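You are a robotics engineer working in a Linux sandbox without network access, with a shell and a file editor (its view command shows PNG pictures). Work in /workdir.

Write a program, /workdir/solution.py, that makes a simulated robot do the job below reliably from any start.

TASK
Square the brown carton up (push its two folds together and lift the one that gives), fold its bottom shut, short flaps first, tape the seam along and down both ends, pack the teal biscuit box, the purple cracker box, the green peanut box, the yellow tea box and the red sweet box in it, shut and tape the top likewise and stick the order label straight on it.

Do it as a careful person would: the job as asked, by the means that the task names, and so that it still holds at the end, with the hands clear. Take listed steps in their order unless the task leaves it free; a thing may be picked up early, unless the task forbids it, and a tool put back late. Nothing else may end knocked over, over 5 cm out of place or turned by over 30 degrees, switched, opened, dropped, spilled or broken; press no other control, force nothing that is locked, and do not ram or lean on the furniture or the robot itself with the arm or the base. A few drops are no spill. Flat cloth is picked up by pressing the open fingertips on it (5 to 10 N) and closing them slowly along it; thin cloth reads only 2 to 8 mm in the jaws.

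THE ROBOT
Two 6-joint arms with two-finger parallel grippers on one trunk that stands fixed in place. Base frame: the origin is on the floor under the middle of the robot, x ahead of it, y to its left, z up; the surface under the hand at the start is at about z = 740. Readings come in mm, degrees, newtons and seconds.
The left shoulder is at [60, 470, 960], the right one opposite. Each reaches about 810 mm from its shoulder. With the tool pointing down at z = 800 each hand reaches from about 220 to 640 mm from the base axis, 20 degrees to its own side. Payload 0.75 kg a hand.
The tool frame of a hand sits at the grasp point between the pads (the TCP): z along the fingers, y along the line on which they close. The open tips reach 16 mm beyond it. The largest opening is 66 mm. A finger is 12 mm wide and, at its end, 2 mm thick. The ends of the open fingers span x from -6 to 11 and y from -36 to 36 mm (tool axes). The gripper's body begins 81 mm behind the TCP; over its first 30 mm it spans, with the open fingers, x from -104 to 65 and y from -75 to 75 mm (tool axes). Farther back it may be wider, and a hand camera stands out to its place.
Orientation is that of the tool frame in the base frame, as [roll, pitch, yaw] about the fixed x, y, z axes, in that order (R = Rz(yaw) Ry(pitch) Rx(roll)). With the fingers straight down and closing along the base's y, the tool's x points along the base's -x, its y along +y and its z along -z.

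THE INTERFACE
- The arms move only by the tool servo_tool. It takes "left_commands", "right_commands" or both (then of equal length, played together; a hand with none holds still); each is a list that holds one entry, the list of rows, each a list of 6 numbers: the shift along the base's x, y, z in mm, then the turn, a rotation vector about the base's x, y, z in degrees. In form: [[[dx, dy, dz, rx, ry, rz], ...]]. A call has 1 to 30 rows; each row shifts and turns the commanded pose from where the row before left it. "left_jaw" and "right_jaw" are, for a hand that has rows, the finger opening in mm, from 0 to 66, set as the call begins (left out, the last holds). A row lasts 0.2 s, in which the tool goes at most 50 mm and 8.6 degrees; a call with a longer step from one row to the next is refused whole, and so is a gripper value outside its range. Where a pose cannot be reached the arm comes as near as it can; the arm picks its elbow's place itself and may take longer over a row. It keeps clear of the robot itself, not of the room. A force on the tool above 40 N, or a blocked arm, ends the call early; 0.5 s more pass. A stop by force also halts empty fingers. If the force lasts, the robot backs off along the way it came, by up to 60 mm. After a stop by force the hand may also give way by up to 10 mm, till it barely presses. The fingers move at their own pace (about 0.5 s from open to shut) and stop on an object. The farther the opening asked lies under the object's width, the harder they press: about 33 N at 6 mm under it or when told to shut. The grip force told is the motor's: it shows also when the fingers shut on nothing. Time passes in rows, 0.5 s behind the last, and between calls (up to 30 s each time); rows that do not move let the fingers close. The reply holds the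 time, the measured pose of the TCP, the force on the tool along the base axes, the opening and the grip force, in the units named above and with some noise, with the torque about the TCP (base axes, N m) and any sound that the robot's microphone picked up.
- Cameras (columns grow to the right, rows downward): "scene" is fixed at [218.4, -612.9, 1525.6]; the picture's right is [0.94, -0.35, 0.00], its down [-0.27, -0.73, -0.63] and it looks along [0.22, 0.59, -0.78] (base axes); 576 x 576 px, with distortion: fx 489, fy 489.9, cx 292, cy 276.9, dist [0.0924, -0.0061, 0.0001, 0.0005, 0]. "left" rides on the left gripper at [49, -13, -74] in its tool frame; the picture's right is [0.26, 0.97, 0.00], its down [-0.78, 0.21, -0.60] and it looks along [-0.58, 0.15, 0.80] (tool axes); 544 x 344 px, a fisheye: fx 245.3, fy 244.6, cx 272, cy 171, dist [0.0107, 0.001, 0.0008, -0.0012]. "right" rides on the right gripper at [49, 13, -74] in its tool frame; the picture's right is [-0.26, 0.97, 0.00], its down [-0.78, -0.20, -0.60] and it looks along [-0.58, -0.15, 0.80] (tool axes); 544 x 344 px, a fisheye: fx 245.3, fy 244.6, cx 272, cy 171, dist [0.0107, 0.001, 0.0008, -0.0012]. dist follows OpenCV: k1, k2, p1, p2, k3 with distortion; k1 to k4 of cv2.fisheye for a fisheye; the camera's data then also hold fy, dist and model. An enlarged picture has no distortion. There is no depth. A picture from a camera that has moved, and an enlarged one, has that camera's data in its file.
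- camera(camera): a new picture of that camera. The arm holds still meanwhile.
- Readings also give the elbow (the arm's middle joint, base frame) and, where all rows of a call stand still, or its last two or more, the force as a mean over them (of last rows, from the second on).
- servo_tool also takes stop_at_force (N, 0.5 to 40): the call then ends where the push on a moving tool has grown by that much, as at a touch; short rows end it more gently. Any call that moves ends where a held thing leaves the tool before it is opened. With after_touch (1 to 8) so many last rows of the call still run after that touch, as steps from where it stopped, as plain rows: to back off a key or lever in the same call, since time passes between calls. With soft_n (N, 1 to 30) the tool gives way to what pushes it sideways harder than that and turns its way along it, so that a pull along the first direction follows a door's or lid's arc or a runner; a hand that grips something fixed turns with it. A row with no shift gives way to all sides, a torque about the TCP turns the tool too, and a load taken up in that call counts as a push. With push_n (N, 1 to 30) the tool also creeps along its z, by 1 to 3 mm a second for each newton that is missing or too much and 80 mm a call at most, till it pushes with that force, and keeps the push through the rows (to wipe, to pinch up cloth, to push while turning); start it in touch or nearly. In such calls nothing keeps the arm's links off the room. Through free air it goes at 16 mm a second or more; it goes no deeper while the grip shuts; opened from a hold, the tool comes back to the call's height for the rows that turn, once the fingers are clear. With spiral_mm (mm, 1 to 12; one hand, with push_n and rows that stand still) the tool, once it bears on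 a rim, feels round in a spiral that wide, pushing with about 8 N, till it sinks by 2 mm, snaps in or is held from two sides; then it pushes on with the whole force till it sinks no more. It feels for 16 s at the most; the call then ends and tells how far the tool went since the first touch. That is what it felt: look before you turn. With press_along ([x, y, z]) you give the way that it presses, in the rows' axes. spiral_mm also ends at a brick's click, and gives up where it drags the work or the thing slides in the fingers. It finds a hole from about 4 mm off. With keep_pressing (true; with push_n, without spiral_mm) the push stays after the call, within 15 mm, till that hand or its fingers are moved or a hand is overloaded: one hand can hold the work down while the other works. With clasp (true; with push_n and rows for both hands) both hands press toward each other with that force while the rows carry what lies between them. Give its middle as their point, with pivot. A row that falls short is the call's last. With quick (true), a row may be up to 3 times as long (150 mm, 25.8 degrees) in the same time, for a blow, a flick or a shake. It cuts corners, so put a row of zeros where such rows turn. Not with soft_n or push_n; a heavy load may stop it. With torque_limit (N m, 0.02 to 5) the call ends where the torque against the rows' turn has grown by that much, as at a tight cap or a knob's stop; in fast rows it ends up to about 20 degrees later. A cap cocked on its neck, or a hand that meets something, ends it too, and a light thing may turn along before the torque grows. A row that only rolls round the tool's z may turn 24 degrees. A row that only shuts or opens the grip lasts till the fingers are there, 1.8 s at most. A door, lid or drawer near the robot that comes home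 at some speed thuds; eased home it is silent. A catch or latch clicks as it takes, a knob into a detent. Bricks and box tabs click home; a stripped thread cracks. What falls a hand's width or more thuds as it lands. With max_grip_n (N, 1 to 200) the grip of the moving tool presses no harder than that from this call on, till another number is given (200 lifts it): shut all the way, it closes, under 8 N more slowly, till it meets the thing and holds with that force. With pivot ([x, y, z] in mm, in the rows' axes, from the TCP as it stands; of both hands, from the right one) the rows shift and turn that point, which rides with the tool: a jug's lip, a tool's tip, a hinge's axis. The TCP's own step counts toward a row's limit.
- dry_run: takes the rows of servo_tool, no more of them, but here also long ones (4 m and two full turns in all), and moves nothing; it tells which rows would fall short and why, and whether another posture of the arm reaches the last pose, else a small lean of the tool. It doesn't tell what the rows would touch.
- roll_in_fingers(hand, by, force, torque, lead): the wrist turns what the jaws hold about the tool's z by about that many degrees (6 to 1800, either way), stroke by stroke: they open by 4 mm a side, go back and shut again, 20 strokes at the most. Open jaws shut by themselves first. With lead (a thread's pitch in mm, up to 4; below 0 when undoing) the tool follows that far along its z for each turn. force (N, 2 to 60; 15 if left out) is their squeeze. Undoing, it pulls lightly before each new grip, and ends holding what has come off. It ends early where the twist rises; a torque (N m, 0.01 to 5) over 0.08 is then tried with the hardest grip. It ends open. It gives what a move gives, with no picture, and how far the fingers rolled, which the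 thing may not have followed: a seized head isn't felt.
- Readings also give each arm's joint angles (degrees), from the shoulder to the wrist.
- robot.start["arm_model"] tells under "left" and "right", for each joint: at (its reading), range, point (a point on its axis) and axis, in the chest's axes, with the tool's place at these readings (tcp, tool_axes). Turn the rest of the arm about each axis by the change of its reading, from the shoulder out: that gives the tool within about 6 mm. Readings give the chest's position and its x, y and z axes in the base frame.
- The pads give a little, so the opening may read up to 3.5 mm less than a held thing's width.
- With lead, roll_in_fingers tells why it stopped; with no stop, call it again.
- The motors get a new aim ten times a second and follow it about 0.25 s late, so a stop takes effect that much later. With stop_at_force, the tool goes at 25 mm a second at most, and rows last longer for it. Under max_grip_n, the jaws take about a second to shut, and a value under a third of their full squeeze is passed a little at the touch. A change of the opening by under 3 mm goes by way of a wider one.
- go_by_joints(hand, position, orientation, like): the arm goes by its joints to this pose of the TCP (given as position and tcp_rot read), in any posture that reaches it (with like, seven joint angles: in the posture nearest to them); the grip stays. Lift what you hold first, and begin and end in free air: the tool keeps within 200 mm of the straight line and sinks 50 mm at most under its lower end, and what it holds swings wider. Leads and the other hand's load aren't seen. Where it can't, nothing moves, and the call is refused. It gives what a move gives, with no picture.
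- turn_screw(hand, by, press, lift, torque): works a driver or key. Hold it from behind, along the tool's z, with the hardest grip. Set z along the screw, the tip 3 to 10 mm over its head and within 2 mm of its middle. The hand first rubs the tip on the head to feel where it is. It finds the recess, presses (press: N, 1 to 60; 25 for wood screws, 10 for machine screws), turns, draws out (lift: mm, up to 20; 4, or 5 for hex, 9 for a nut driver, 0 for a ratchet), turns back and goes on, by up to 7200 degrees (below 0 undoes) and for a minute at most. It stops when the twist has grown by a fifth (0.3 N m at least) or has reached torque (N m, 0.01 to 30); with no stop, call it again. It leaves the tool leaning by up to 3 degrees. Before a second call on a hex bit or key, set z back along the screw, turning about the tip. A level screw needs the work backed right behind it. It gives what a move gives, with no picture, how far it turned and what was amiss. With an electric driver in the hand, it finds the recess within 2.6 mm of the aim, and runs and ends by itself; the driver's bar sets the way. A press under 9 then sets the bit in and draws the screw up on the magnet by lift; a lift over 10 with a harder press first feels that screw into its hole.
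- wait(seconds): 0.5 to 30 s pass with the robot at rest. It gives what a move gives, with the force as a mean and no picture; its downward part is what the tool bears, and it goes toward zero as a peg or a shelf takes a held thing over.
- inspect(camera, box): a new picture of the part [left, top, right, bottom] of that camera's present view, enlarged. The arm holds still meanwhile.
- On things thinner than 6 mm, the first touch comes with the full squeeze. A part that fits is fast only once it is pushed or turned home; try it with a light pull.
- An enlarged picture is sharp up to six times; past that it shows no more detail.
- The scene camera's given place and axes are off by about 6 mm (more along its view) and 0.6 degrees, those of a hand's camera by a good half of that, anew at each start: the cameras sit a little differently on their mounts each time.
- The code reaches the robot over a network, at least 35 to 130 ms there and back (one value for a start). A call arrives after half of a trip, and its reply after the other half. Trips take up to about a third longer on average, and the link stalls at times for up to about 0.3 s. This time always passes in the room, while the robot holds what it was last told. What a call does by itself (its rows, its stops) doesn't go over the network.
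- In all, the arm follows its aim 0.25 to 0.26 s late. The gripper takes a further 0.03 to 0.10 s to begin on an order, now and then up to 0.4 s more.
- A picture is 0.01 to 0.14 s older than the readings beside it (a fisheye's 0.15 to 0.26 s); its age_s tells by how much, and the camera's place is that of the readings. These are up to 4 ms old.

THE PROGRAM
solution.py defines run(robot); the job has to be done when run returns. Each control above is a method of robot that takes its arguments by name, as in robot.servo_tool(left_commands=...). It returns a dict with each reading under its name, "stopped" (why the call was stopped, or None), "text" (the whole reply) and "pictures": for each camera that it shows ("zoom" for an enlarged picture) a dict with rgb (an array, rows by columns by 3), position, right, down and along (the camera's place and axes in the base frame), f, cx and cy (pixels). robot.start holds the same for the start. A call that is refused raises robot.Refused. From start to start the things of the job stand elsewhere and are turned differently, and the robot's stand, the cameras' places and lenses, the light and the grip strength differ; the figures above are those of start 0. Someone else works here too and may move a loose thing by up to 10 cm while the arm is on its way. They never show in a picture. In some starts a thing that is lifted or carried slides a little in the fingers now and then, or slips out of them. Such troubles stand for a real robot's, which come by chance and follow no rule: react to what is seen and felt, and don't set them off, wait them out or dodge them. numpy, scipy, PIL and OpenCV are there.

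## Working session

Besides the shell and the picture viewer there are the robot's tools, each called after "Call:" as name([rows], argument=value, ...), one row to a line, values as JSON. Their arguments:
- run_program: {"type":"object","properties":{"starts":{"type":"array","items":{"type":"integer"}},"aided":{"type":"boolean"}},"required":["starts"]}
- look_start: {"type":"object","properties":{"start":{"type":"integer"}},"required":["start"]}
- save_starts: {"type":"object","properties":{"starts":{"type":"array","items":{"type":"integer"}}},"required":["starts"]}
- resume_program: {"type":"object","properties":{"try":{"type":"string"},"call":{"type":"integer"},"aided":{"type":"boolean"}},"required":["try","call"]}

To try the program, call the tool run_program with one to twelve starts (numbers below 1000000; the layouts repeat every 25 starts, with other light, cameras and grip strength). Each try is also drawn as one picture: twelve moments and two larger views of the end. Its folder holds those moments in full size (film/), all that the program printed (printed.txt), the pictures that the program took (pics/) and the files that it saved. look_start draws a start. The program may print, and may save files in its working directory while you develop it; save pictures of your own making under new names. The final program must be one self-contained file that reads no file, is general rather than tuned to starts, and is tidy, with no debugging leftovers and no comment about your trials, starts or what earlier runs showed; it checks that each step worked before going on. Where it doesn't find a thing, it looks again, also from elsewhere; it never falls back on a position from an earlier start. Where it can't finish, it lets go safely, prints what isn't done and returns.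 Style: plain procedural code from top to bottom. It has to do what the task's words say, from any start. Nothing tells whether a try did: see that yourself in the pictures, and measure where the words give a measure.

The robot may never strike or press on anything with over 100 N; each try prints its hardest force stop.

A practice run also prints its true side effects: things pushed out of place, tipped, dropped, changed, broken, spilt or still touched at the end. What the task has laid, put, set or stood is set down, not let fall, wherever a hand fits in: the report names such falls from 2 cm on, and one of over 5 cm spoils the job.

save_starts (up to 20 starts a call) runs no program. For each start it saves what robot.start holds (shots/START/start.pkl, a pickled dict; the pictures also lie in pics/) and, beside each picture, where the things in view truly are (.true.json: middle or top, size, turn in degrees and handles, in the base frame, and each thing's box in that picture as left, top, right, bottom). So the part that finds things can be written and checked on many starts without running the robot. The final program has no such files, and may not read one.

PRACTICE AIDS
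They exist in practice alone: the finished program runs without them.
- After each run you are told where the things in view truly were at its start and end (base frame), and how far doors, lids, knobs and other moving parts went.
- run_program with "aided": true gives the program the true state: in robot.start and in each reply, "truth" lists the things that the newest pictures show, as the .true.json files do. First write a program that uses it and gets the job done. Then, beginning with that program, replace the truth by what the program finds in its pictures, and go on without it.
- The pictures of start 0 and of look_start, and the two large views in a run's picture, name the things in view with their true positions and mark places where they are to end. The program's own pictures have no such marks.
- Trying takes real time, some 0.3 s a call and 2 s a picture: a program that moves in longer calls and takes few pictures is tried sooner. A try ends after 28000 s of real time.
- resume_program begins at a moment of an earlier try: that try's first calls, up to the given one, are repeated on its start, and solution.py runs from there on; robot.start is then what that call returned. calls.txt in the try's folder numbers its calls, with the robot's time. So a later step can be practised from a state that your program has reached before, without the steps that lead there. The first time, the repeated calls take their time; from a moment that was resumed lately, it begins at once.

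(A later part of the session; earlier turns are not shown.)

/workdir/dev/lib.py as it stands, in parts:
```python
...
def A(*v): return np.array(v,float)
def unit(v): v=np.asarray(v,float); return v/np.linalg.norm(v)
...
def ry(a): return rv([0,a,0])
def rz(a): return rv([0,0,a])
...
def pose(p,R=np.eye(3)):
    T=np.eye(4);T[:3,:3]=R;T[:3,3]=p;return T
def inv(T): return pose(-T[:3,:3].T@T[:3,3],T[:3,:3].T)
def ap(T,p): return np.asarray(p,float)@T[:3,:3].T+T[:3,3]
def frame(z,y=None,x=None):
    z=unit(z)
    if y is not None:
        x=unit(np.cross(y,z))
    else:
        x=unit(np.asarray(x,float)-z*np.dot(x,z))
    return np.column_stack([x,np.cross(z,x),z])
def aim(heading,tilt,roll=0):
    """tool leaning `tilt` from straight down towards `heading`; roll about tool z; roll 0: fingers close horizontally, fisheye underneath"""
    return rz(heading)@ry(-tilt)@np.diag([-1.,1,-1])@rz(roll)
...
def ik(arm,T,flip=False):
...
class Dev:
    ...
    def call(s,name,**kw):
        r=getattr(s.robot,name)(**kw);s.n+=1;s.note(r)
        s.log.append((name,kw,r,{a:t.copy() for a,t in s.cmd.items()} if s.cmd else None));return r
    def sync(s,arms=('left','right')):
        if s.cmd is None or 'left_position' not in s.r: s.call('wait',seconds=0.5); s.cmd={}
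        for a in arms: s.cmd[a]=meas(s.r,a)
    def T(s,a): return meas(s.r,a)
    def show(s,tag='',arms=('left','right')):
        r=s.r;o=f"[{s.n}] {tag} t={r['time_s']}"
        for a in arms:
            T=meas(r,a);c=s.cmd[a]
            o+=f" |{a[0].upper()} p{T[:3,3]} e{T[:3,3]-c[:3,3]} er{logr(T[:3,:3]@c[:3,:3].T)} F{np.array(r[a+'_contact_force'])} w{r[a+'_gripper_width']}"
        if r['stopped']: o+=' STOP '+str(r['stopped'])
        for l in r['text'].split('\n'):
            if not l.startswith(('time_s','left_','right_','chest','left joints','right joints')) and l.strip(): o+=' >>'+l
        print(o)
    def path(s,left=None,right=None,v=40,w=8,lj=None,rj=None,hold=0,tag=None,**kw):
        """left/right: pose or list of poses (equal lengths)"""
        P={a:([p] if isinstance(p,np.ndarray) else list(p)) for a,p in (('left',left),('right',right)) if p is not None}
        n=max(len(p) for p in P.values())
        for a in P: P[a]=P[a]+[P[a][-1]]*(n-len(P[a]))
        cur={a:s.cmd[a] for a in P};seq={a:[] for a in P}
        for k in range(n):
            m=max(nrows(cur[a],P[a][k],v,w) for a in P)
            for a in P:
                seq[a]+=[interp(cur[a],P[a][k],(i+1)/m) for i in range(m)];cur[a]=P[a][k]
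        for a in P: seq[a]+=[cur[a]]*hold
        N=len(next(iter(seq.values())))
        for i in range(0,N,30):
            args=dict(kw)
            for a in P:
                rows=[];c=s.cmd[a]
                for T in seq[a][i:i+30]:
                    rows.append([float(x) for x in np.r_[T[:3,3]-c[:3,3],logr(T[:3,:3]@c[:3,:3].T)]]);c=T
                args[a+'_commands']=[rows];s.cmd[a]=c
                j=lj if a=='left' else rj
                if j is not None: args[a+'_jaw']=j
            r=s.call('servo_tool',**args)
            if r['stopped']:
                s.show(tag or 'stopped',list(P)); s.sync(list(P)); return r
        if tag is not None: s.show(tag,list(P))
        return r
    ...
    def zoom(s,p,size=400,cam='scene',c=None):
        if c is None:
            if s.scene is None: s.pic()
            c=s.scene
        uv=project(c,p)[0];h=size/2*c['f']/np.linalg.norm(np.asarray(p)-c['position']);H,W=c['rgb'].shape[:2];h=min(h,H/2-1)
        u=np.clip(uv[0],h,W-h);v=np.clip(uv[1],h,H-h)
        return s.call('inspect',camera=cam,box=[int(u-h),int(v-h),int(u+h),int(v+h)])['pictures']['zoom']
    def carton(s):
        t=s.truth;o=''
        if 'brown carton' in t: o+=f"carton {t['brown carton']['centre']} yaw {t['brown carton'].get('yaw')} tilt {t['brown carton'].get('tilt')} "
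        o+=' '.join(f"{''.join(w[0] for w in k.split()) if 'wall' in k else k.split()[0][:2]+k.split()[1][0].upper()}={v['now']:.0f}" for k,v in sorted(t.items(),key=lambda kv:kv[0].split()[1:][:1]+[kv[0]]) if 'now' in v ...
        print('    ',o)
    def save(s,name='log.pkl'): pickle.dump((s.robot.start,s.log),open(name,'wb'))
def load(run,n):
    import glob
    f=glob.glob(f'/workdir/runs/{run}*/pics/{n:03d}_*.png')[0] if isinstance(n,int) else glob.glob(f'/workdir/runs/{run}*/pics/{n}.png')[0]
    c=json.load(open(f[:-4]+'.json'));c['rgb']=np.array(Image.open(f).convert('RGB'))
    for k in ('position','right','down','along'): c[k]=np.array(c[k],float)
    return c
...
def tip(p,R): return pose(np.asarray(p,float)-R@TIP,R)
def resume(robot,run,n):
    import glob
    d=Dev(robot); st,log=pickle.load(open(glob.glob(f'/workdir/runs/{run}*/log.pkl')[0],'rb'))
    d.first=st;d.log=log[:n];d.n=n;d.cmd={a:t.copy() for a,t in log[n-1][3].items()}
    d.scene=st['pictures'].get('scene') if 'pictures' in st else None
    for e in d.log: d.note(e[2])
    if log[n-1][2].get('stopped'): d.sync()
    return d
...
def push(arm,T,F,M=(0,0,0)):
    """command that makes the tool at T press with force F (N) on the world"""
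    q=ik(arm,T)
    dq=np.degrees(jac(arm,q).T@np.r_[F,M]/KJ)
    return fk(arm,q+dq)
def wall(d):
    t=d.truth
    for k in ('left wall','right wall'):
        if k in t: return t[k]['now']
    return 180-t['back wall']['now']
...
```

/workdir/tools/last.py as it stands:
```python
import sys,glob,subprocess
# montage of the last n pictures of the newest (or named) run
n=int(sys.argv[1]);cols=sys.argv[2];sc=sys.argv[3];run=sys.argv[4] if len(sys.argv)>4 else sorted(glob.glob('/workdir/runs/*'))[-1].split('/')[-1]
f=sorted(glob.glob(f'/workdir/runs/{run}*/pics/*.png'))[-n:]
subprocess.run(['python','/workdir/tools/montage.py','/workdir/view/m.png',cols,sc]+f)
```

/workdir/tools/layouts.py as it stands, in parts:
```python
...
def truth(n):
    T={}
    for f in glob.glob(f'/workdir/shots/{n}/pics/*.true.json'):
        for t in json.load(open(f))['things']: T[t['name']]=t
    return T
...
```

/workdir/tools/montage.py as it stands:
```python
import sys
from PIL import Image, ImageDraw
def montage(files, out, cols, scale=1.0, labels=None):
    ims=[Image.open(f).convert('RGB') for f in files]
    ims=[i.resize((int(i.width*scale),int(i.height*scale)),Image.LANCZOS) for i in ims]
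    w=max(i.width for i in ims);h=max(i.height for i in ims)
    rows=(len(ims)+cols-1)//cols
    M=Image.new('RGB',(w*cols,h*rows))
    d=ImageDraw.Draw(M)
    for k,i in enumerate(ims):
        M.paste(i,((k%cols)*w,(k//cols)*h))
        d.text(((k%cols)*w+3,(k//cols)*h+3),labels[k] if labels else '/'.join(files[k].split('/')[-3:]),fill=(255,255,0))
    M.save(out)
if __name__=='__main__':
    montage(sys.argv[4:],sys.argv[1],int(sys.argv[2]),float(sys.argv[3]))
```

View /workdir/view/m.png

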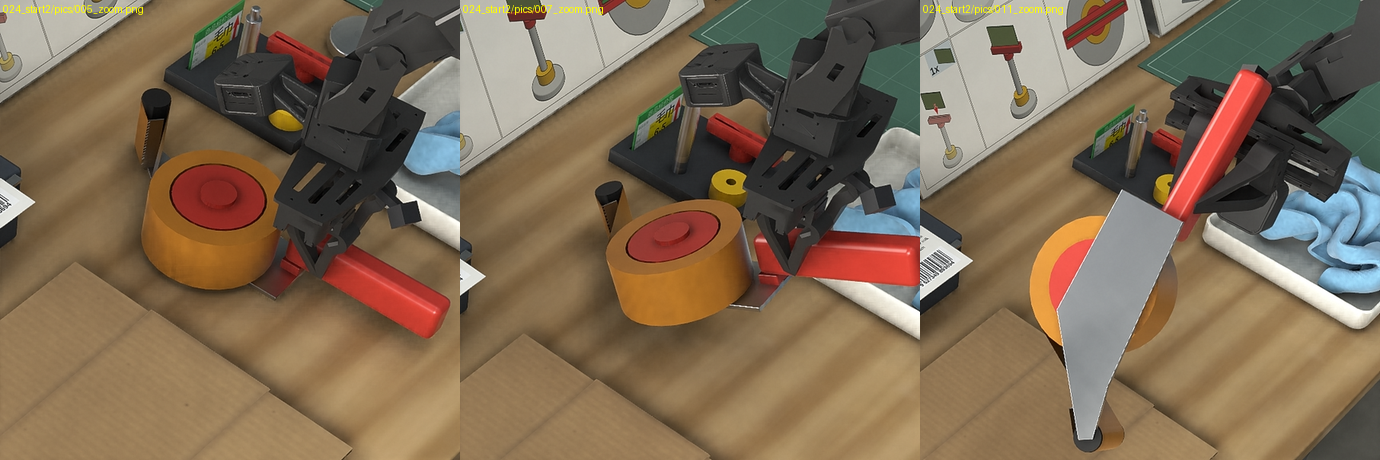

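```bash
cd /workdir
cat >> dev/lib.py <<'E'
def gun_truth(d):
    t=d.truth['red tape gun'];T=d.T('right');c=A(*t['centre']);v=c-A(*t['handles'][0])
    y=T[:3,1];x=unit(v-y*np.dot(v,y))
    return pose(c,np.column_stack([x,y,np.cross(x,y)]))
ROLLER=A(141.5,-50.5,0)
E
cat > solution.py <<'E'
import sys;sys.path.insert(0,'/workdir/dev')
from lib import *
def run(robot):
    d=resume(robot,'024',10)
    G=gun_truth(d);H=inv(G)@d.T('right');print(H.round(2).tolist(),d.truth['red tape gun'])
    def at(p,lean=0):
        R=ry(lean)@np.column_stack([A(0,0,-1),A(1,0,0),A(0,-1,0)])
        return pose(p-R@ROLLER,R)@H
    RL=aim(-60,30)
    d.path(left=tip(A(434,90,780),RL),right=at(A(480,-100,810)),v=20,w=5,hold=1,tag='above')
    d.path(left=tip(A(434,90,742),RL),v=8,tag='hold')
    d.zoom(A(470,-100,800),300);print(ap(gun_truth(d),ROLLER))
    for z in (770,758,750):
        d.path(right=at(A(480,-100,z)),v=5,hold=1,tag=z);print(ap(gun_truth(d),ROLLER))
    d.zoom(A(470,-100,790),250);d.save()
    for x in (460,430,400,370):
        d.path(right=at(A(x,-100,752)),v=6,hold=1,tag=x);print(ap(gun_truth(d),ROLLER))
    d.zoom(A(430,-100,800),300)
    d.path(right=at(A(370,-100,800)),v=6,hold=1,tag='up');print(ap(gun_truth(d),ROLLER))
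    d.zoom(A(430,-100,800),300);print(list(d.truth));d.save()
E
```

```text
(no output)
```

Call:
resume_program(try="024_start2", call=10, aided=true)

```text
start 2: the program ran to its end; ended at 38 s after 14 calls; force stops 0; side effects: order box left is still touched; tape gun is still touched; picture: runs/025_start2/film.png
truly, at the start (base frame, mm): brown carton middle [434.0, 50.0, 742.0], turned -90.0 degrees; teal biscuit box middle [359.0, 225.0, 758.0], turned 2.0 degrees; brown carton inside top [384.0, 50.0, 818.0], turned -90.0 degrees; purple cracker box middle [319.0, 326.0, 760.0], turned 175.0 degrees; green peanut box middle [509.0, 253.0, 757.0], turned -135.0 degrees; yellow tea box middle [667.0, 123.0, 761.0], turned 96.0 degrees; red sweet box middle [606.0, 313.0, 753.0], turned -93.0 degrees; order label middle [649.0, -145.0, 815.0], turned -90.0 degrees; brown carton back bottom flap middle [340.0, -100.0, 751.0], turned to 0.0 degrees (shut 90.0, open 0.0); brown carton front bottom flap middle [340.0, 50.0, 742.0], turned to 0.0 degrees (shut 90.0, open 0.0); brown carton back wall middle [434.0, -100.0, 751.0], turned to 178.0 degrees (shut 90.0, open 0.0); brown carton left bottom flap middle [344.0, 85.0, 748.0], turned to 0.0 degrees (shut 90.0, open 0.0); brown carton left wall middle [434.0, 85.0, 748.0], turned to 2.0 degrees (shut 90.0, open 0.0); brown carton back top flap middle [528.0, -100.0, 751.0], turned to 0.0 degrees (shut 90.0, open 0.0); brown carton front top flap middle [528.0, 50.0, 742.0], turned to 0.0 degrees (shut 90.0, open 0.0); brown carton left top flap middle [524.0, 85.0, 748.0], turned to 0.0 degrees (shut 90.0, open 0.0)
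truly, at the end (base frame, mm): brown carton middle [436.0, 49.0, 742.0], turned -90.0 degrees; teal biscuit box middle [359.0, 225.0, 758.0], turned 2.0 degrees; brown carton inside top [386.0, 49.0, 818.0], turned -90.0 degrees; purple cracker box middle [319.0, 326.0, 760.0], turned 175.0 degrees; green peanut box middle [509.0, 253.0, 757.0], turned -135.0 degrees; yellow tea box middle [667.0, 123.0, 761.0], turned 96.0 degrees; red sweet box middle [606.0, 313.0, 753.0], turned -93.0 degrees; order label middle [649.0, -145.0, 815.0], turned -90.0 degrees; brown carton left wall middle [436.0, 84.0, 748.0], turned to 2.0 degrees (shut 90.0, open 0.0); red tape gun middle [423.0, -107.0, 927.0], turned -101.0 degrees; brown carton left top flap middle [526.0, 83.0, 748.0], turned to 0.0 degrees (shut 90.0, open 0.0); brown carton left bottom flap middle [346.0, 84.0, 748.0], turned to 0.0 degrees (shut 90.0, open 0.0); brown carton front top flap middle [530.0, 48.0, 742.0], turned to 0.1 degrees (shut 90.0, open 0.0); brown carton front bottom flap middle [342.0, 49.0, 742.0], turned to 0.1 degrees (shut 90.0, open 0.0); brown carton back wall middle [435.0, -101.0, 751.0], turned to 178.0 degrees (shut 90.0, open 0.0); brown carton back top flap middle [529.0, -102.0, 751.0], turned to 0.0 degrees (shut 90.0, open 0.0)
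truly, parts that move: brown carton back bottom flap turns from 90 (shut) to 0 (open) degrees: 0 at the start, 0 to 0 on the way, 0 at the end; brown carton front bottom flap turns from 90 (shut) to 0 (open) degrees: 0 at the start, 0 to 0.1 on the way, 0.1 at the end; brown carton back wall turns from 90 (shut) to 0 (open) degrees: 178 at the start, 178 to 178 on the way, 178 at the end; brown carton left bottom flap turns from 90 (shut) to 0 (open) degrees: 0 at the start, 0 to 0 on the way, 0 at the end; brown carton left wall turns from 90 (shut) to 0 (open) degrees: 2 at the start, 2 to 2 on the way, 2 at the end; brown carton back top flap turns from 90 (shut) to 0 (open) degrees: 0 at the start, 0 to 0 on the way, 0 at the end; brown carton front top flap turns from 90 (shut) to 0 (open) degrees: 0 at the start, 0 to 0.1 on the way, 0.1 at the end; brown carton left top flap turns from 90 (shut) to 0 (open) degrees: 0 at the start, 0 to 0 on the way, 0 at the end
[[-0.75, -0.0, 0.67, -66.42], [-0.0, 1.0, -0.0, -7.96], [-0.67, 0.0, -0.75, 4.96], [0.0, 0.0, 0.0, 1.0]] {'name': 'red tape gun', 'centre': [407.0, -156.0, 965.0], 'size': [307.0, 125.0, 58.0], 'yaw': 93.0, 'tilt': 130, 'foot_top_z': [828.0, 1103.0], 'handles': [[393.0, -216.0, 1038.0]]}
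[11] above t=22.3 |L p[426.   98.7 794.5] e[-5.1  3.6 -0.6] er[-0.3  0.8 -0.1] F[-5.7  4.4  3.8] w0.0 |R p[ 521.5 -110.  1011.8] e[-1.  -5.  -6.1] er[-2.  1. -1.] F[-14.7  -7.1  -6.1] w21.6
[12] hold t=23.8 |L p[427.4  97.4 761.7] e[-3.7  2.3  4.6] er[-1.   0.2 -0.1] F[-5.2  5.4 11.1] w0.0
[ 483.2 -110.8  808.4]
[14] 770 t=26.3 |R p[ 523.7 -108.6  974.9] e[ 1.2 -3.6 -3. ] er[-2.   0.6 -0.8] F[0.4 0.  0.4] w21.6
[ 487.1 -107.4  771.1]
[15] 758 t=27.6 |R p[ 524.8 -108.3  969.8] e[ 2.3 -3.3  3.9] er[-0.8  1.  -1.8] F[8.4 3.2 7.7] w21.6
[ 486.1 -103.6  766.4]
[16] 750 t=28.8 |R p[ 526.6 -107.8  969.1] e[ 4.1 -2.8 11.2] er[-0.1  0.7 -2.4] F[ 9.2  2.8 10.9] w21.6
[ 487.6 -104.2  765.2]
[18] 460 t=30.4 |R p[ 508.1 -108.6  969.4] e[ 5.6 -3.6  9.5] er[-0.2  0.7 -2.3] F[10.3  4.2  8.2] w21.6
[ 469.8 -105.4  765.1]
[19] 430 t=32.2 |R p[ 477.8 -108.8  969. ] e[ 5.3 -3.8  9.1] er[-0.2  0.5 -2.3] F[10.3  3.9  8.6] w21.6
[ 439.1 -105.3  765. ]
[20] 400 t=34.0 |R p[ 449.3 -107.8  968.9] e[ 6.8 -2.8  9. ] er[-0.3  0.7 -2.3] F[9.3 3.8 7.8] w21.6
[ 409.6 -104.4  765.2]
[21] 370 t=35.7 |R p[ 417.7 -107.2  968.6] e[ 5.2 -2.2  8.7] er[-0.4  0.7 -2.2] F[8.  3.2 6.9] w21.6
[ 378.8 -102.   765.1]
[23] up t=38.1 |R p[ 410.4 -108.4  989.6] e[ -2.1  -3.4 -18.3] er[-2.9  2.1 -0.6] F[  2.7   1.9 -11.4] w21.6
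[ 367.4 -116.8  787.8]
['brown carton', 'teal biscuit box', 'inside', 'purple cracker box', 'green peanut box', 'yellow tea box', 'red sweet box', 'order label', 'left wall', 'red tape gun', 'left top flap', 'left bottom flap', 'front top flap', 'front bottom flap', 'back wall', 'back top flap']
```

```bash
cd /workdir; python tools/last.py 4 4 0.7; head -8 runs/025*/printed.txt | cut -c1-330
```

```text
[[-0.75, -0.0, 0.67, -66.42], [-0.0, 1.0, -0.0, -7.96], [-0.67, 0.0, -0.75, 4.96], [0.0, 0.0, 0.0, 1.0]] {'name': 'red tape gun', 'centre': [407.0, -156.0, 965.0], 'size': [307.0, 125.0, 58.0], 'yaw': 93.0, 'tilt': 130, 'foot_top_z': [828.0, 1103.0], 'handles': [[393.0, -216.0, 1038.0]]}
[11] above t=22.3 |L p[426.   98.7 794.5] e[-5.1  3.6 -0.6] er[-0.3  0.8 -0.1] F[-5.7  4.4  3.8] w0.0 |R p[ 521.5 -110.  1011.8] e[-1.  -5.  -6.1] er[-2.  1. -1.] F[-14.7  -7.1  -6.1] w21.6
[12] hold t=23.8 |L p[427.4  97.4 761.7] e[-3.7  2.3  4.6] er[-1.   0.2 -0.1] F[-5.2  5.4 11.1] w0.0
[ 483.2 -110.8  808.4]
[14] 770 t=26.3 |R p[ 523.7 -108.6  974.9] e[ 1.2 -3.6 -3. ] er[-2.   0.6 -0.8] F[0.4 0.  0.4] w21.6
[ 487.1 -107.4  771.1]
[15] 758 t=27.6 |R p[ 524.8 -108.3  969.8] e[ 2.3 -3.3  3.9] er[-0.8  1.  -1.8] F[8.4 3.2 7.7] w21.6
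[ 486.1 -103.6  766.4]
```

View /workdir/view/m.png

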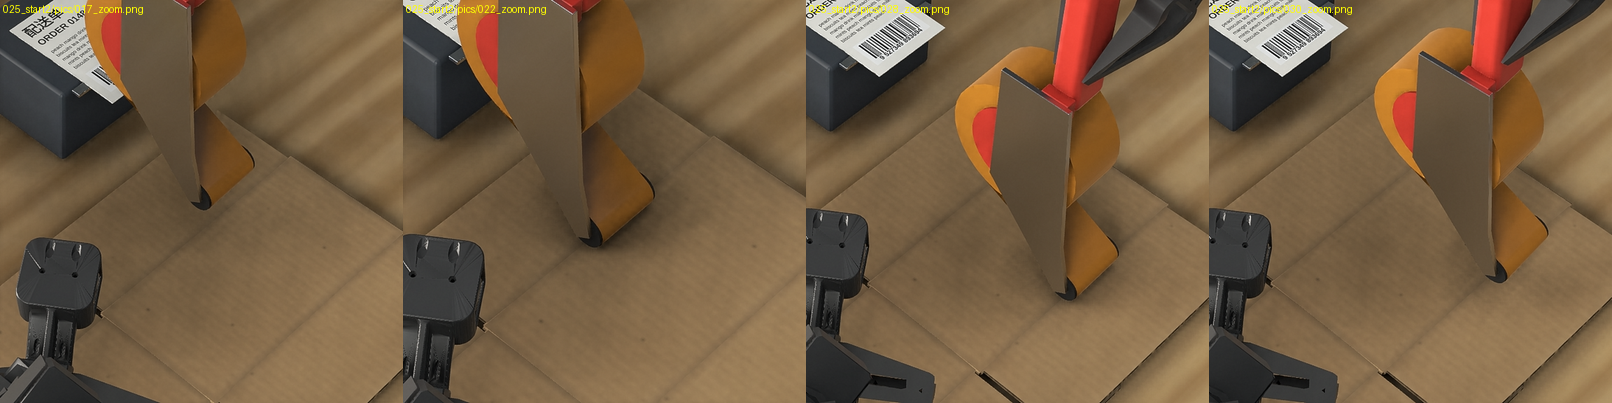

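```bash
cd /workdir; cat > solution.py <<'E'
import sys;sys.path.insert(0,'/workdir/dev')
from lib import *
def run(robot):
    d=resume(robot,'025',24)
    G=gun_truth(d);H=inv(G)@d.T('right')
    Z=rz(-60);u=Z@A(1,0,0)
    def at(s,z,lean=0):
        R=Z@ry(lean)@np.column_stack([A(0,0,-1),A(1,0,0),A(0,-1,0)])
        return pose(A(434,-140,z)+s*u-R@ROLLER,R)@H
    def rep(t): 
        G=gun_truth(d);print(t,ap(G,ROLLER),ap(G,A(129.5,-25.5,0)),ap(G,A(35.5,8.5,0)),d.r['right_contact_force'])
    d.path(right=[at(0,820),at(0,800,44)],v=20,w=5,hold=1);rep('a')
    d.path(right=at(0,752,44),v=5,hold=3);rep('b')
    d.zoom(A(450,-160,790),250)
    d.path(right=[at(-20,752,35),at(-100,752,20)],v=6,w=3,hold=1);rep('c')
    d.zoom(A(420,-120,790),250)
    d.path(right=[at(-100,735,0),at(-20,735,0)],v=6,w=3,hold=1);rep('d')
    d.zoom(A(420,-120,790),250)
    d.path(right=[at(-100,735,-20)],v=6,w=3,hold=1);rep('e')
    d.path(right=[at(-100,820,-20)],v=6,w=3,hold=1);rep('f')
    d.zoom(A(420,-120,790),250)
    for e in d.log[24:]:
        t=[l for l in e[2]['text'].split('\n') if not l.startswith(('time_s','left','right','chest','truth')) and l.strip()]
        if e[0]=='servo_tool' and t: print(t)
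E
```

```text
(no output)
```

Call:
resume_program(try="025_start2", call=24, aided=true)

```text
start 2: the program ran to its end; ended at 52 s after 11 calls; force stops 0; side effects: order box left is still touched; tape gun is still touched; picture: runs/026_start2/film.png
truly, at the start (base frame, mm): brown carton middle [434.0, 50.0, 742.0], turned -90.0 degrees; teal biscuit box middle [359.0, 225.0, 758.0], turned 2.0 degrees; brown carton inside top [384.0, 50.0, 818.0], turned -90.0 degrees; purple cracker box middle [319.0, 326.0, 760.0], turned 175.0 degrees; green peanut box middle [509.0, 253.0, 757.0], turned -135.0 degrees; yellow tea box middle [667.0, 123.0, 761.0], turned 96.0 degrees; red sweet box middle [606.0, 313.0, 753.0], turned -93.0 degrees; order label middle [649.0, -145.0, 815.0], turned -90.0 degrees; brown carton back bottom flap middle [340.0, -100.0, 751.0], turned to 0.0 degrees (shut 90.0, open 0.0); brown carton front bottom flap middle [340.0, 50.0, 742.0], turned to 0.0 degrees (shut 90.0, open 0.0); brown carton back wall middle [434.0, -100.0, 751.0], turned to 178.0 degrees (shut 90.0, open 0.0); brown carton left bottom flap middle [344.0, 85.0, 748.0], turned to 0.0 degrees (shut 90.0, open 0.0); brown carton left wall middle [434.0, 85.0, 748.0], turned to 2.0 degrees (shut 90.0, open 0.0); brown carton back top flap middle [528.0, -100.0, 751.0], turned to 0.0 degrees (shut 90.0, open 0.0); brown carton front top flap middle [528.0, 50.0, 742.0], turned to 0.0 degrees (shut 90.0, open 0.0); brown carton left top flap middle [524.0, 85.0, 748.0], turned to 0.0 degrees (shut 90.0, open 0.0)
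truly, at the end (base frame, mm): brown carton middle [436.0, 48.0, 742.0], turned -90.0 degrees; teal biscuit box middle [359.0, 225.0, 758.0], turned 2.0 degrees; brown carton inside top [387.0, 48.0, 818.0], turned -90.0 degrees; purple cracker box middle [319.0, 326.0, 760.0], turned 175.0 degrees; green peanut box middle [509.0, 253.0, 757.0], turned -135.0 degrees; yellow tea box middle [667.0, 123.0, 761.0], turned 96.0 degrees; red sweet box middle [606.0, 313.0, 753.0], turned -93.0 degrees; order label middle [649.0, -145.0, 815.0], turned -90.0 degrees; brown carton left wall middle [437.0, 83.0, 748.0], turned to 2.0 degrees (shut 90.0, open 0.0); red tape gun middle [451.0, -171.0, 986.0], turned -93.0 degrees; brown carton left top flap middle [526.0, 82.0, 748.0], turned to 0.0 degrees (shut 90.0, open 0.0); brown carton left bottom flap middle [347.0, 84.0, 748.0], turned to 0.0 degrees (shut 90.0, open 0.0); brown carton front top flap middle [530.0, 47.0, 742.0], turned to 0.1 degrees (shut 90.0, open 0.0); brown carton front bottom flap middle [342.0, 49.0, 742.0], turned to 0.1 degrees (shut 90.0, open 0.0); brown carton back wall middle [435.0, -102.0, 751.0], turned to 178.0 degrees (shut 90.0, open 0.0); brown carton back top flap middle [529.0, -103.0, 751.0], turned to 0.0 degrees (shut 90.0, open 0.0)
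truly, parts that move: brown carton back bottom flap turns from 90 (shut) to 0 (open) degrees: 0 at the start, 0 to 0 on the way, 0 at the end; brown carton front bottom flap turns from 90 (shut) to 0 (open) degrees: 0 at the start, 0 to 0.1 on the way, 0.1 at the end; brown carton back wall turns from 90 (shut) to 0 (open) degrees: 178 at the start, 178 to 178 on the way, 178 at the end; brown carton left bottom flap turns from 90 (shut) to 0 (open) degrees: 0 at the start, 0 to 0 on the way, 0 at the end; brown carton left wall turns from 90 (shut) to 0 (open) degrees: 2 at the start, 2 to 2 on the way, 2 at the end; brown carton back top flap turns from 90 (shut) to 0 (open) degrees: 0 at the start, 0 to 0 on the way, 0 at the end; brown carton front top flap turns from 90 (shut) to 0 (open) degrees: 0 at the start, 0 to 0.1 on the way, 0.1 at the end; brown carton left top flap turns from 90 (shut) to 0 (open) degrees: 0 at the start, 0 to 0 on the way, 0 at the end
a [ 415.7 -138.7  808.8] [ 432.2 -157.5  820.7] [ 457.2 -181.4  914.5] [9.5, 7.0, -5.6]
b [ 418.5 -138.   774.6] [ 434.6 -157.1  786.5] [ 457.1 -182.7  880.5] [0.3, 0.7, 0.4]
c [ 415.  -136.9  773.2] [ 431.2 -155.8  785.3] [ 454.1 -180.1  879.6] [-7.1, -4.4, -4.2]
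d [ 414.9 -140.6  771.8] [ 431.2 -159.3  784.2] [ 454.1 -182.5  878.7] [-6.9, -7.3, -4.1]
e [ 413.  -138.9  771.4] [ 429.5 -157.4  784. ] [ 452.3 -179.7  878.7] [-6.1, -6.4, -2.5]
f [ 414.  -140.6  843.6] [ 430.8 -158.7  856.2] [ 455.7 -179.2  950.8] [2.3, 0.4, -10.3]
```

```bash
cd /workdir; python tools/last.py 4 4 0.7
```

```text
(no output)
```

View /workdir/view/m.png

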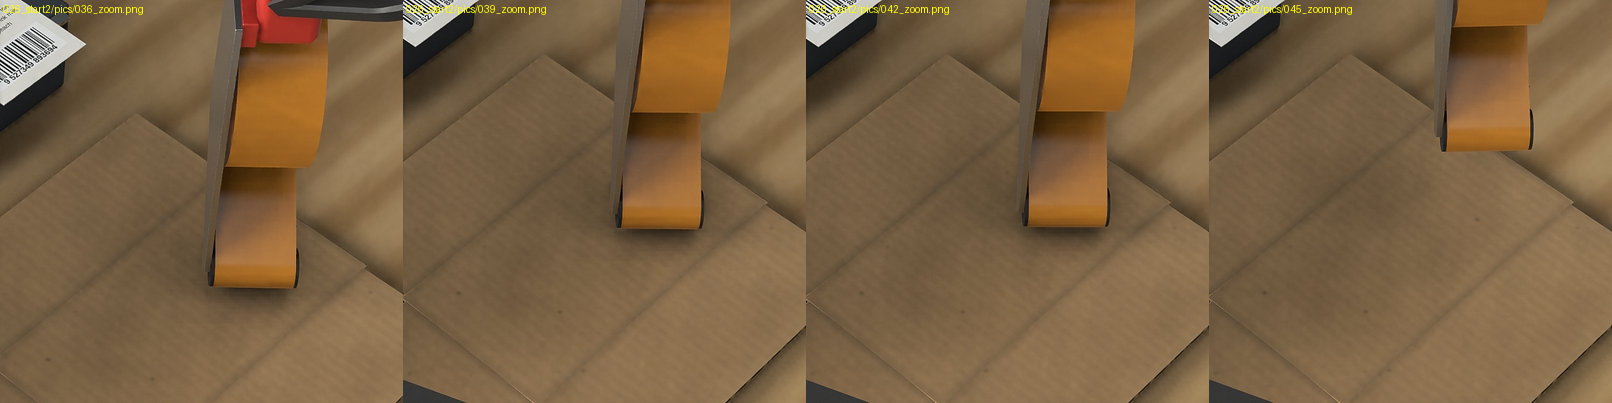

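```bash
cd /workdir; python - <<'E'
import pickle
st,log=pickle.load(open('runs/026_start2/log.pkl','rb'))
for e in log[24:29]:
    if e[0]=='servo_tool': print([l for l in e[2]['text'].split('\n') if 'reach' in l or 'joint' in l])
E
```

```text
['left_joint angles: [41.7, 37.8, 0.0, 101.4, 41.1, 14.9, -55.8]', 'right_joint angles: [38.0, 1.4, 0.0, 110.2, 3.8, 22.9, 175.2]', 'right hand out of reach, approached as far as the arm can: row 12 (row 12: joint 6 at its end (1 is at the shoulder); short by 4.0 mm and 4.0 degrees)', "right joints allow a turn about the tool's z of: [0.0, -350.0]"]
['left_joint angles: [41.7, 37.8, 0.0, 101.4, 41.1, 14.9, -55.8]', 'right_joint angles: [37.9, 3.3, 0.0, 115.8, 5.6, 13.9, 173.4]', "right joints allow a turn about the tool's z of: [0.0, -350.0]"]
['left_joint angles: [41.7, 37.8, 0.0, 101.4, 41.1, 14.9, -55.8]', 'right_joint angles: [38.6, 3.4, 0.0, 115.9, 3.5, 14.0, 175.2]', 'right hand out of reach, approached as far as the arm can: row 2 (row 2: joint 6 at its end (1 is at the shoulder); short by 8.0 mm and 2.0 degrees)', "right joints allow a turn about the tool's z of: [0.0, -350.0]"]
['left_joint angles: [41.7, 37.8, 0.0, 101.4, 41.1, 14.9, -55.8]', 'right_joint angles: [38.6, 3.4, 0.0, 115.8, 3.5, 14.0, 175.2]', "right joints allow a turn about the tool's z of: [0.0, -350.0]"]
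```

```bash
cd /workdir; python - <<'E'
s=open('dev/lib.py').read()
s=s.replace("""            if r['stopped']:
                s.show(tag or 'stopped'""","""            if 'out of reach' in r['text']:
                s.show('REACH',list(P)); s.sync(list(P)); return r
            if r['stopped']:
                s.show(tag or 'stopped'""")
open('dev/lib.py','w').write(s)
E
cat > /tmp/f.py <<'E'
import sys;sys.path.insert(0,'/workdir/dev')
from lib import *
H=np.array([[-0.75, -0.0, 0.67, -66.42], [-0.0, 1.0, -0.0, -7.96], [-0.67, 0.0, -0.75, 4.96], [0.0, 0.0, 0.0, 1.0]]);H[:3,:3]=frame(H[:3,2],y=H[:3,1])
for zz in (-40,-25,-10,0,15):
  for p in ((400,-140),(400,-190)):
    Z=rz(zz);u=Z@A(1,0,0)
    def at(s,z,lean=0):
        R=Z@ry(lean)@np.column_stack([A(0,0,-1),A(1,0,0),A(0,-1,0)])
        return pose(A(*p,z)+s*u-R@ROLLER,R)@H
    print(zz,p,[ik('right',at(*a)) for a in ((0,752,44),(-70,752,0),(-70,752,-20))])
E
python /tmp/f.py
```

```text
-40 (400, -140) [array([  5.2,  35.9,  96. ,  75.4,  61.9, 107.5]), array([ 46.2,   1.5, 122. ,  18.6,   8.8, 159.1]), array([  67.2,    4.5,  119.4,  -70. ,   27.8, -115.3])]
-40 (400, -190) [array([ -1.3,  35.6,  96.5,  71.9,  66.4, 105.8]), array([ 39.2,  -4.3, 129. ,  46.7,  11. , 126.6]), array([  63.3,   -3.1,  129. ,  -74. ,   24.2, -113.3])]
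-25 (400, -140) [array([  8.5,  47.9,  71.9,  65.3,  74.9, 116.3]), array([ 38.9,   2.1, 121.2,  60. ,  22.2, 103.9]), array([  60.6,   -2.6,  128.4,  -69.8,   10.5, -128.6])]
-25 (400, -190) [array([  3. ,  46.9,  73.8,  63.2,  78.8, 113.3]), array([ 31.3,  -2.8, 127.2,  64.3,  27.3,  94.5]), array([  54.9,  -10.1,  136.7,  -66.6,    5.9, -135.2])]
-10 (400, -140) [array([ 12.9,  65.6,  36.3,  60.2,  92. , 127.7]), array([ 32.6,   5.1, 117.3,  61.9,  38.5,  88.4]), array([ 50.4,  -6.9, 133.4,  73. ,  10.3,  73.2])]
-10 (400, -190) [array([  8.1,  62.1,  43.3,  58.8,  94.2, 122.2]), array([ 25. ,   1.1, 122.5,  62.4,  43.6,  82.2]), array([ 42.3, -13.6, 140.2,  76.1,  16.5,  65.2])]
0 (400, -140) [None, array([ 29.4,   8.2, 113. ,  59.7,  48.8,  81.9]), array([ 42.3,  -7.5, 134. ,  75.2,  24.3,  59.7])]
0 (400, -190) [None, array([ 22. ,   4.6, 117.9,  59.2,  53.6,  76.3]), array([ 33.1, -13.2, 139.8,  73.7,  31.4,  55.2])]
15 (400, -140) [None, array([ 26.3,  14. , 104.7,  54.8,  63.5,  74.2]), array([ 31.1,  -4.6, 130.7,  68.7,  44.6,  48.8])]
15 (400, -190) [None, array([ 19.4,  10.8, 109.3,  53.6,  67.4,  69. ]), array([ 21.4,  -8.5, 135.1,  66. ,  51.6,  44.2])]
```

```bash
cd /workdir; sed -i 's/Z=rz(-60)/Z=rz(-22)/; s/A(434,-140,z)/A(430,-160,z)/; s/at(-100,752,20)/at(-70,752,20)/; s/at(-100,735,0),at(-20,735,0)/at(-70,735,0),at(0,735,0)/; s/at(-100,735,-20)/at(-70,735,-5)/; s/at(-100,820,-20)/at(-70,820,-5)/; s/at(0,752,44),v=5/at(0,745,44),v=5/' solution.py; head -n -3 solution.py > s && mv s solution.py
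```

```text
(no output)
```

Call:
resume_program(try="025_start2", call=24, aided=true)

```text
start 2: the program ran to its end; ended at 64 s after 10 calls; force stops 0; side effects: order box left is still touched; tape gun is still touched; picture: runs/027_start2/film.png
truly, at the start (base frame, mm): brown carton middle [434.0, 50.0, 742.0], turned -90.0 degrees; teal biscuit box middle [359.0, 225.0, 758.0], turned 2.0 degrees; brown carton inside top [384.0, 50.0, 818.0], turned -90.0 degrees; purple cracker box middle [319.0, 326.0, 760.0], turned 175.0 degrees; green peanut box middle [509.0, 253.0, 757.0], turned -135.0 degrees; yellow tea box middle [667.0, 123.0, 761.0], turned 96.0 degrees; red sweet box middle [606.0, 313.0, 753.0], turned -93.0 degrees; order label middle [649.0, -145.0, 815.0], turned -90.0 degrees; brown carton back bottom flap middle [340.0, -100.0, 751.0], turned to 0.0 degrees (shut 90.0, open 0.0); brown carton front bottom flap middle [340.0, 50.0, 742.0], turned to 0.0 degrees (shut 90.0, open 0.0); brown carton back wall middle [434.0, -100.0, 751.0], turned to 178.0 degrees (shut 90.0, open 0.0); brown carton left bottom flap middle [344.0, 85.0, 748.0], turned to 0.0 degrees (shut 90.0, open 0.0); brown carton left wall middle [434.0, 85.0, 748.0], turned to 2.0 degrees (shut 90.0, open 0.0); brown carton back top flap middle [528.0, -100.0, 751.0], turned to 0.0 degrees (shut 90.0, open 0.0); brown carton front top flap middle [528.0, 50.0, 742.0], turned to 0.0 degrees (shut 90.0, open 0.0); brown carton left top flap middle [524.0, 85.0, 748.0], turned to 0.0 degrees (shut 90.0, open 0.0)
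truly, at the end (base frame, mm): brown carton middle [436.0, 48.0, 742.0], turned -91.0 degrees; brown carton inside top [387.0, 49.0, 818.0], turned -91.0 degrees; purple cracker box middle [319.0, 326.0, 760.0], turned 175.0 degrees; green peanut box middle [509.0, 253.0, 757.0], turned -135.0 degrees; yellow tea box middle [667.0, 123.0, 761.0], turned 96.0 degrees; red sweet box middle [606.0, 313.0, 753.0], turned -93.0 degrees; order label middle [649.0, -145.0, 815.0], turned -90.0 degrees; brown carton left wall middle [437.0, 83.0, 748.0], turned to 2.0 degrees (shut 90.0, open 0.0); red tape gun middle [396.0, -156.0, 950.0], turned -46.0 degrees; brown carton left top flap middle [527.0, 83.0, 748.0], turned to 0.0 degrees (shut 90.0, open 0.0); brown carton left bottom flap middle [347.0, 84.0, 748.0], turned to 0.0 degrees (shut 90.0, open 0.0); brown carton front top flap middle [530.0, 47.0, 742.0], turned to 0.1 degrees (shut 90.0, open 0.0); brown carton front bottom flap middle [342.0, 49.0, 742.0], turned to 0.1 degrees (shut 90.0, open 0.0); brown carton back wall middle [435.0, -102.0, 751.0], turned to 178.0 degrees (shut 90.0, open 0.0); brown carton back top flap middle [529.0, -102.0, 751.0], turned to 0.4 degrees (shut 90.0, open 0.0); brown carton back bottom flap middle [341.0, -101.0, 751.0], turned to 0.5 degrees (shut 90.0, open 0.0)
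truly, parts that move: brown carton back bottom flap turns from 90 (shut) to 0 (open) degrees: 0 at the start, 0 to 0.6 on the way, 0.5 at the end; brown carton front bottom flap turns from 90 (shut) to 0 (open) degrees: 0 at the start, 0 to 0.1 on the way, 0.1 at the end; brown carton back wall turns from 90 (shut) to 0 (open) degrees: 178 at the start, 178 to 178 on the way, 178 at the end; brown carton left bottom flap turns from 90 (shut) to 0 (open) degrees: 0 at the start, 0 to 0 on the way, 0 at the end; brown carton left wall turns from 90 (shut) to 0 (open) degrees: 2 at the start, 2 to 2 on the way, 2 at the end; brown carton back top flap turns from 90 (shut) to 0 (open) degrees: 0 at the start, 0 to 0.7 on the way, 0.4 at the end; brown carton front top flap turns from 90 (shut) to 0 (open) degrees: 0 at the start, 0 to 0.1 on the way, 0.1 at the end; brown carton left top flap turns from 90 (shut) to 0 (open) degrees: 0 at the start, 0 to 0 on the way, 0 at the end
a [ 424.5 -171.4  783.8] [ 448.9 -181.4  775.4] [ 532.6 -212.5  820.4] [-15.5, -1.6, -2.7]
b [ 429.5 -168.7  771.7] [ 453.6 -178.8  762.5] [ 537.9 -211.8  804.9] [0.9, -2.8, 18.0]
c [ 353.1 -128.1  757. ] [ 378.1 -140.1  758.1] [ 440.2 -168.8  831. ] [9.2, 2.4, 0.4]
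d [ 387.3 -156.3  748.6] [ 410.9 -166.8  758.5] [ 451.7 -178.2  849. ] [-7.8, -1.1, 6.9]
e [ 342.1 -137.7  751.7] [ 364.4 -147.7  764.8] [ 394.  -154.7  860. ] [6.1, 1.1, 8.9]
f [ 357.  -143.8  805.4] [ 379.4 -152.8  819.1] [ 405.7 -161.1  915.2] [1.9, 2.1, -10.2]
```

```bash
cd /workdir; python tools/last.py 4 4 0.7
```

```text
(no output)
```

View /workdir/view/m.png

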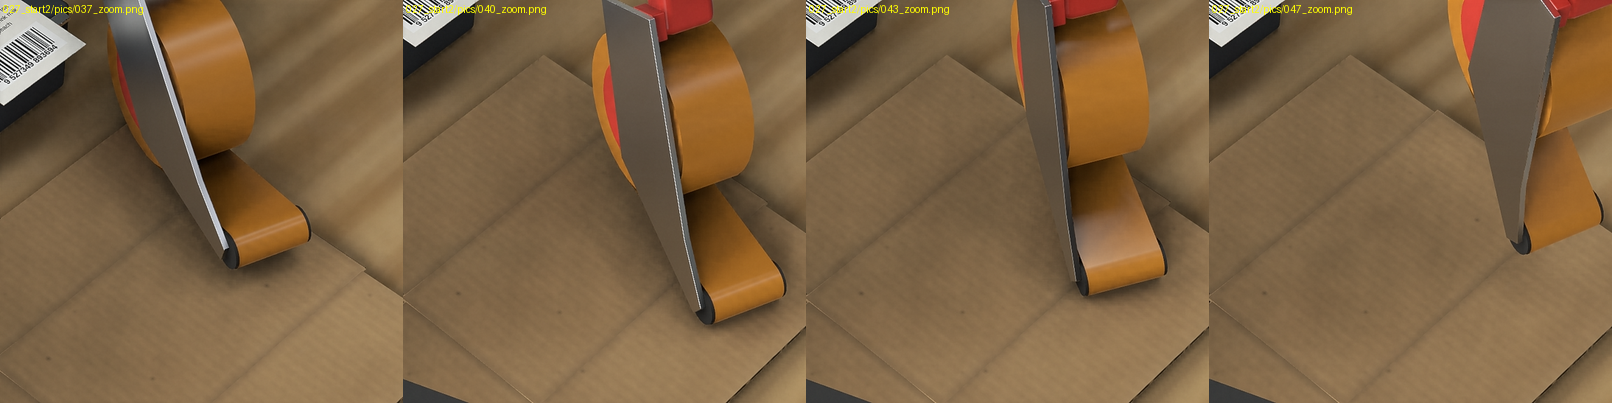

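```bash
cd /workdir
cat > solution.py <<'E'
import sys;sys.path.insert(0,'/workdir/dev')
from lib import *
def run(robot):
    d=resume(robot,'021',28)
    def C(th,yB,r=152): t=np.radians(th);return A(436,yB-r*np.cos(t),745+r*np.sin(t))
    def at(c,R,back=12): return pose(c-R@A(-8,0,16-back),R)
    d.path(left=[tip(A(400,130,800),aim(-60,40)),tip(A(350,330,950),aim(-60,20))]);d.carton()
    for th,yB,tx in ((100,-175,0),(112,-180,8),(124,-185,16),(135,-190,20),(142,-195,20)):
        d.path(right=push('right',at(C(th,yB),ry(-tx)@aim(85,-27)),A(0,1,-10)),v=12,w=3,hold=1,tag=th if th>130 else None);d.carton()
        if wall(d)<th-25: d.zoom(A(434,-25,800),500);return
    d.call('wait',seconds=8);d.carton()
    for th,yB,tx in ((120,-195,15),(100,-195,10),(85,-195,10)):
        d.path(right=at(C(th,yB),ry(-tx)@aim(85,-25),8),v=12);d.carton()
    d.path(right=at(C(85,yB)+A(-30,-90,70),aim(70,0)));d.carton()
    d.call('wait',seconds=3);d.zoom(A(434,-75,800),500);d.carton()
E
```

```text
(no output)
```

Call:
resume_program(try="021_start2", call=28, aided=true)

```text
start 2: the program ran to its end; ended at 62 s after 13 calls; force stops 0; side effects: none; picture: runs/028_start2/film.png
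truly, at the start (base frame, mm): brown carton middle [434.0, 50.0, 742.0], turned -90.0 degrees; teal biscuit box middle [359.0, 225.0, 758.0], turned 2.0 degrees; brown carton inside top [384.0, 50.0, 818.0], turned -90.0 degrees; purple cracker box middle [319.0, 326.0, 760.0], turned 175.0 degrees; green peanut box middle [509.0, 253.0, 757.0], turned -135.0 degrees; yellow tea box middle [667.0, 123.0, 761.0], turned 96.0 degrees; red sweet box middle [606.0, 313.0, 753.0], turned -93.0 degrees; order label middle [649.0, -145.0, 815.0], turned -90.0 degrees; brown carton back bottom flap middle [340.0, -100.0, 751.0], turned to 0.0 degrees (shut 90.0, open 0.0); brown carton front bottom flap middle [340.0, 50.0, 742.0], turned to 0.0 degrees (shut 90.0, open 0.0); brown carton back wall middle [434.0, -100.0, 751.0], turned to 178.0 degrees (shut 90.0, open 0.0); brown carton left bottom flap middle [344.0, 85.0, 748.0], turned to 0.0 degrees (shut 90.0, open 0.0); brown carton left wall middle [434.0, 85.0, 748.0], turned to 2.0 degrees (shut 90.0, open 0.0); brown carton back top flap middle [528.0, -100.0, 751.0], turned to 0.0 degrees (shut 90.0, open 0.0); brown carton front top flap middle [528.0, 50.0, 742.0], turned to 0.0 degrees (shut 90.0, open 0.0); brown carton left top flap middle [524.0, 85.0, 748.0], turned to 0.0 degrees (shut 90.0, open 0.0)
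truly, at the end (base frame, mm): brown carton middle [443.0, -40.0, 742.0], turned -93.0 degrees; teal biscuit box middle [356.0, 227.0, 758.0], turned 3.0 degrees; purple cracker box middle [319.0, 326.0, 760.0], turned 175.0 degrees; green peanut box middle [509.0, 253.0, 757.0], turned -135.0 degrees; yellow tea box middle [667.0, 123.0, 761.0], turned 96.0 degrees; red sweet box middle [606.0, 313.0, 753.0], turned -93.0 degrees; order label middle [649.0, -145.0, 815.0], turned -90.0 degrees; brown carton right wall middle [437.0, -149.0, 819.0], turned to 91.8 degrees (shut 90.0, open 0.0); red tape gun middle [473.0, -316.0, 769.0], turned 2.0 degrees; brown carton right bottom flap middle [347.0, -144.0, 819.0], turned to -0.0 degrees (shut 90.0, open 0.0); brown carton right top flap middle [527.0, -154.0, 819.0], turned to -0.0 degrees (shut 90.0, open 0.0); brown carton back wall middle [443.0, -35.0, 895.0], turned to 88.2 degrees (shut 90.0, open 0.0); brown carton back bottom flap middle [349.0, -30.0, 895.0], turned to 0.0 degrees (shut 90.0, open 0.0); brown carton left bottom flap middle [359.0, 79.0, 819.0], turned to 0.0 degrees (shut 90.0, open 0.0); yellow collar middle [547.0, -463.0, 762.0], turned 90.0 degrees; brown carton back top flap middle [537.0, -40.0, 895.0], turned to 0.0 degrees (shut 90.0, open 0.0)
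truly, parts that move: brown carton back bottom flap turns from 90 (shut) to 0 (open) degrees: 0 at the start, 0 to 0 on the way, 0 at the end; brown carton front bottom flap turns from 90 (shut) to 0 (open) degrees: 0 at the start, 0 to 0.2 on the way, 0.2 at the end; brown carton back wall turns from 90 (shut) to 0 (open) degrees: 178 at the start, 45 to 178 on the way, 88.2 at the end; brown carton left bottom flap turns from 90 (shut) to 0 (open) degrees: 0 at the start, 0 to 0 on the way, 0 at the end; brown carton left wall turns from 90 (shut) to 0 (open) degrees: 2 at the start, 2 to 135 on the way, 92.1 at the end; brown carton back top flap turns from 90 (shut) to 0 (open) degrees: 0 at the start, 0 to 0 on the way, 0 at the end; brown carton front top flap turns from 90 (shut) to 0 (open) degrees: 0 at the start, 0 to 0.1 on the way, 0.1 at the end; brown carton left top flap turns from 90 (shut) to 0 (open) degrees: 0 at the start, 0 to 0 on the way, 0 at the end
     carton [441.0, -50.0, 742.0] yaw -93.0 tilt 0 baB=0 frB=0 riB=-0 baT=0 frT=0 riT=-0 bw=102 lw=78 rw=78
     carton [441.0, -50.0, 742.0] yaw -93.0 tilt 0 baB=0 frB=0 riB=-0 baT=0 frT=0 riT=-0 bw=86 lw=94 rw=94
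     carton [441.0, -50.0, 742.0] yaw -93.0 tilt 0 baB=0 frB=0 leB=0 riB=-0 baT=0 frT=0 riT=-0 bw=75 lw=105 rw=105
     carton [440.0, -45.0, 742.0] yaw -93.0 tilt 0 baB=0 frB=0 leB=0 riB=-0 baT=0 frT=0 riT=-0 bw=59 lw=121 rw=121
[33] 135 t=42.5 |R p[423.7 -88.2 843.5] e[-2.4 -0.9  1. ] er[0.1 0.3 0.9] F[ -8.3 -12.8   3.2] w0.0 >>stops so far: 1, the hardest at 40 N
     carton [440.0, -44.0, 742.0] yaw -93.0 tilt 0 baB=0 frB=0 leB=0 riB=-0 baT=0 frT=0 riT=-0 bw=47 lw=133 rw=133
[34] 142 t=43.6 |R p[426.5 -80.2 838.7] e[ 0.6  0.1 10.3] er[ 0.6 -0.4  1.3] F[ -9.8 -14.1  11.1] w0.0 >>stops so far: 1, the hardest at 40 N
     carton [442.0, -41.0, 742.0] yaw -93.0 tilt 0 baB=0 frB=0 leB=0 riB=-0 baT=0 frT=0 riT=-0 bw=45 lw=135 rw=135
     carton [443.0, -40.0, 742.0] yaw -93.0 tilt 0 baB=0 frB=0 leB=0 riB=-0 baT=0 frT=0 riT=-0 bw=45 lw=135 rw=135
     carton [443.0, -40.0, 742.0] yaw -93.0 tilt 0 baB=0 frB=0 riB=-0 baT=0 frT=0 riT=-0 bw=69 lw=111 rw=111
     carton [443.0, -40.0, 742.0] yaw -93.0 tilt 0 baB=0 frB=0 riB=-0 baT=0 frT=0 riT=-0 bw=88 lw=92 rw=92
     carton [443.0, -40.0, 742.0] yaw -93.0 tilt 0 baB=0 frB=0 riB=-0 baT=0 frT=0 riT=-0 bw=88 rw=92
     carton [443.0, -40.0, 742.0] yaw -93.0 tilt 0 baB=0 leB=0 riB=-0 baT=0 riT=-0 bw=88 rw=92
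     carton [443.0, -40.0, 742.0] yaw -93.0 tilt 0 baB=0 leB=0 riB=-0 baT=0 riT=-0 bw=88 rw=92
```

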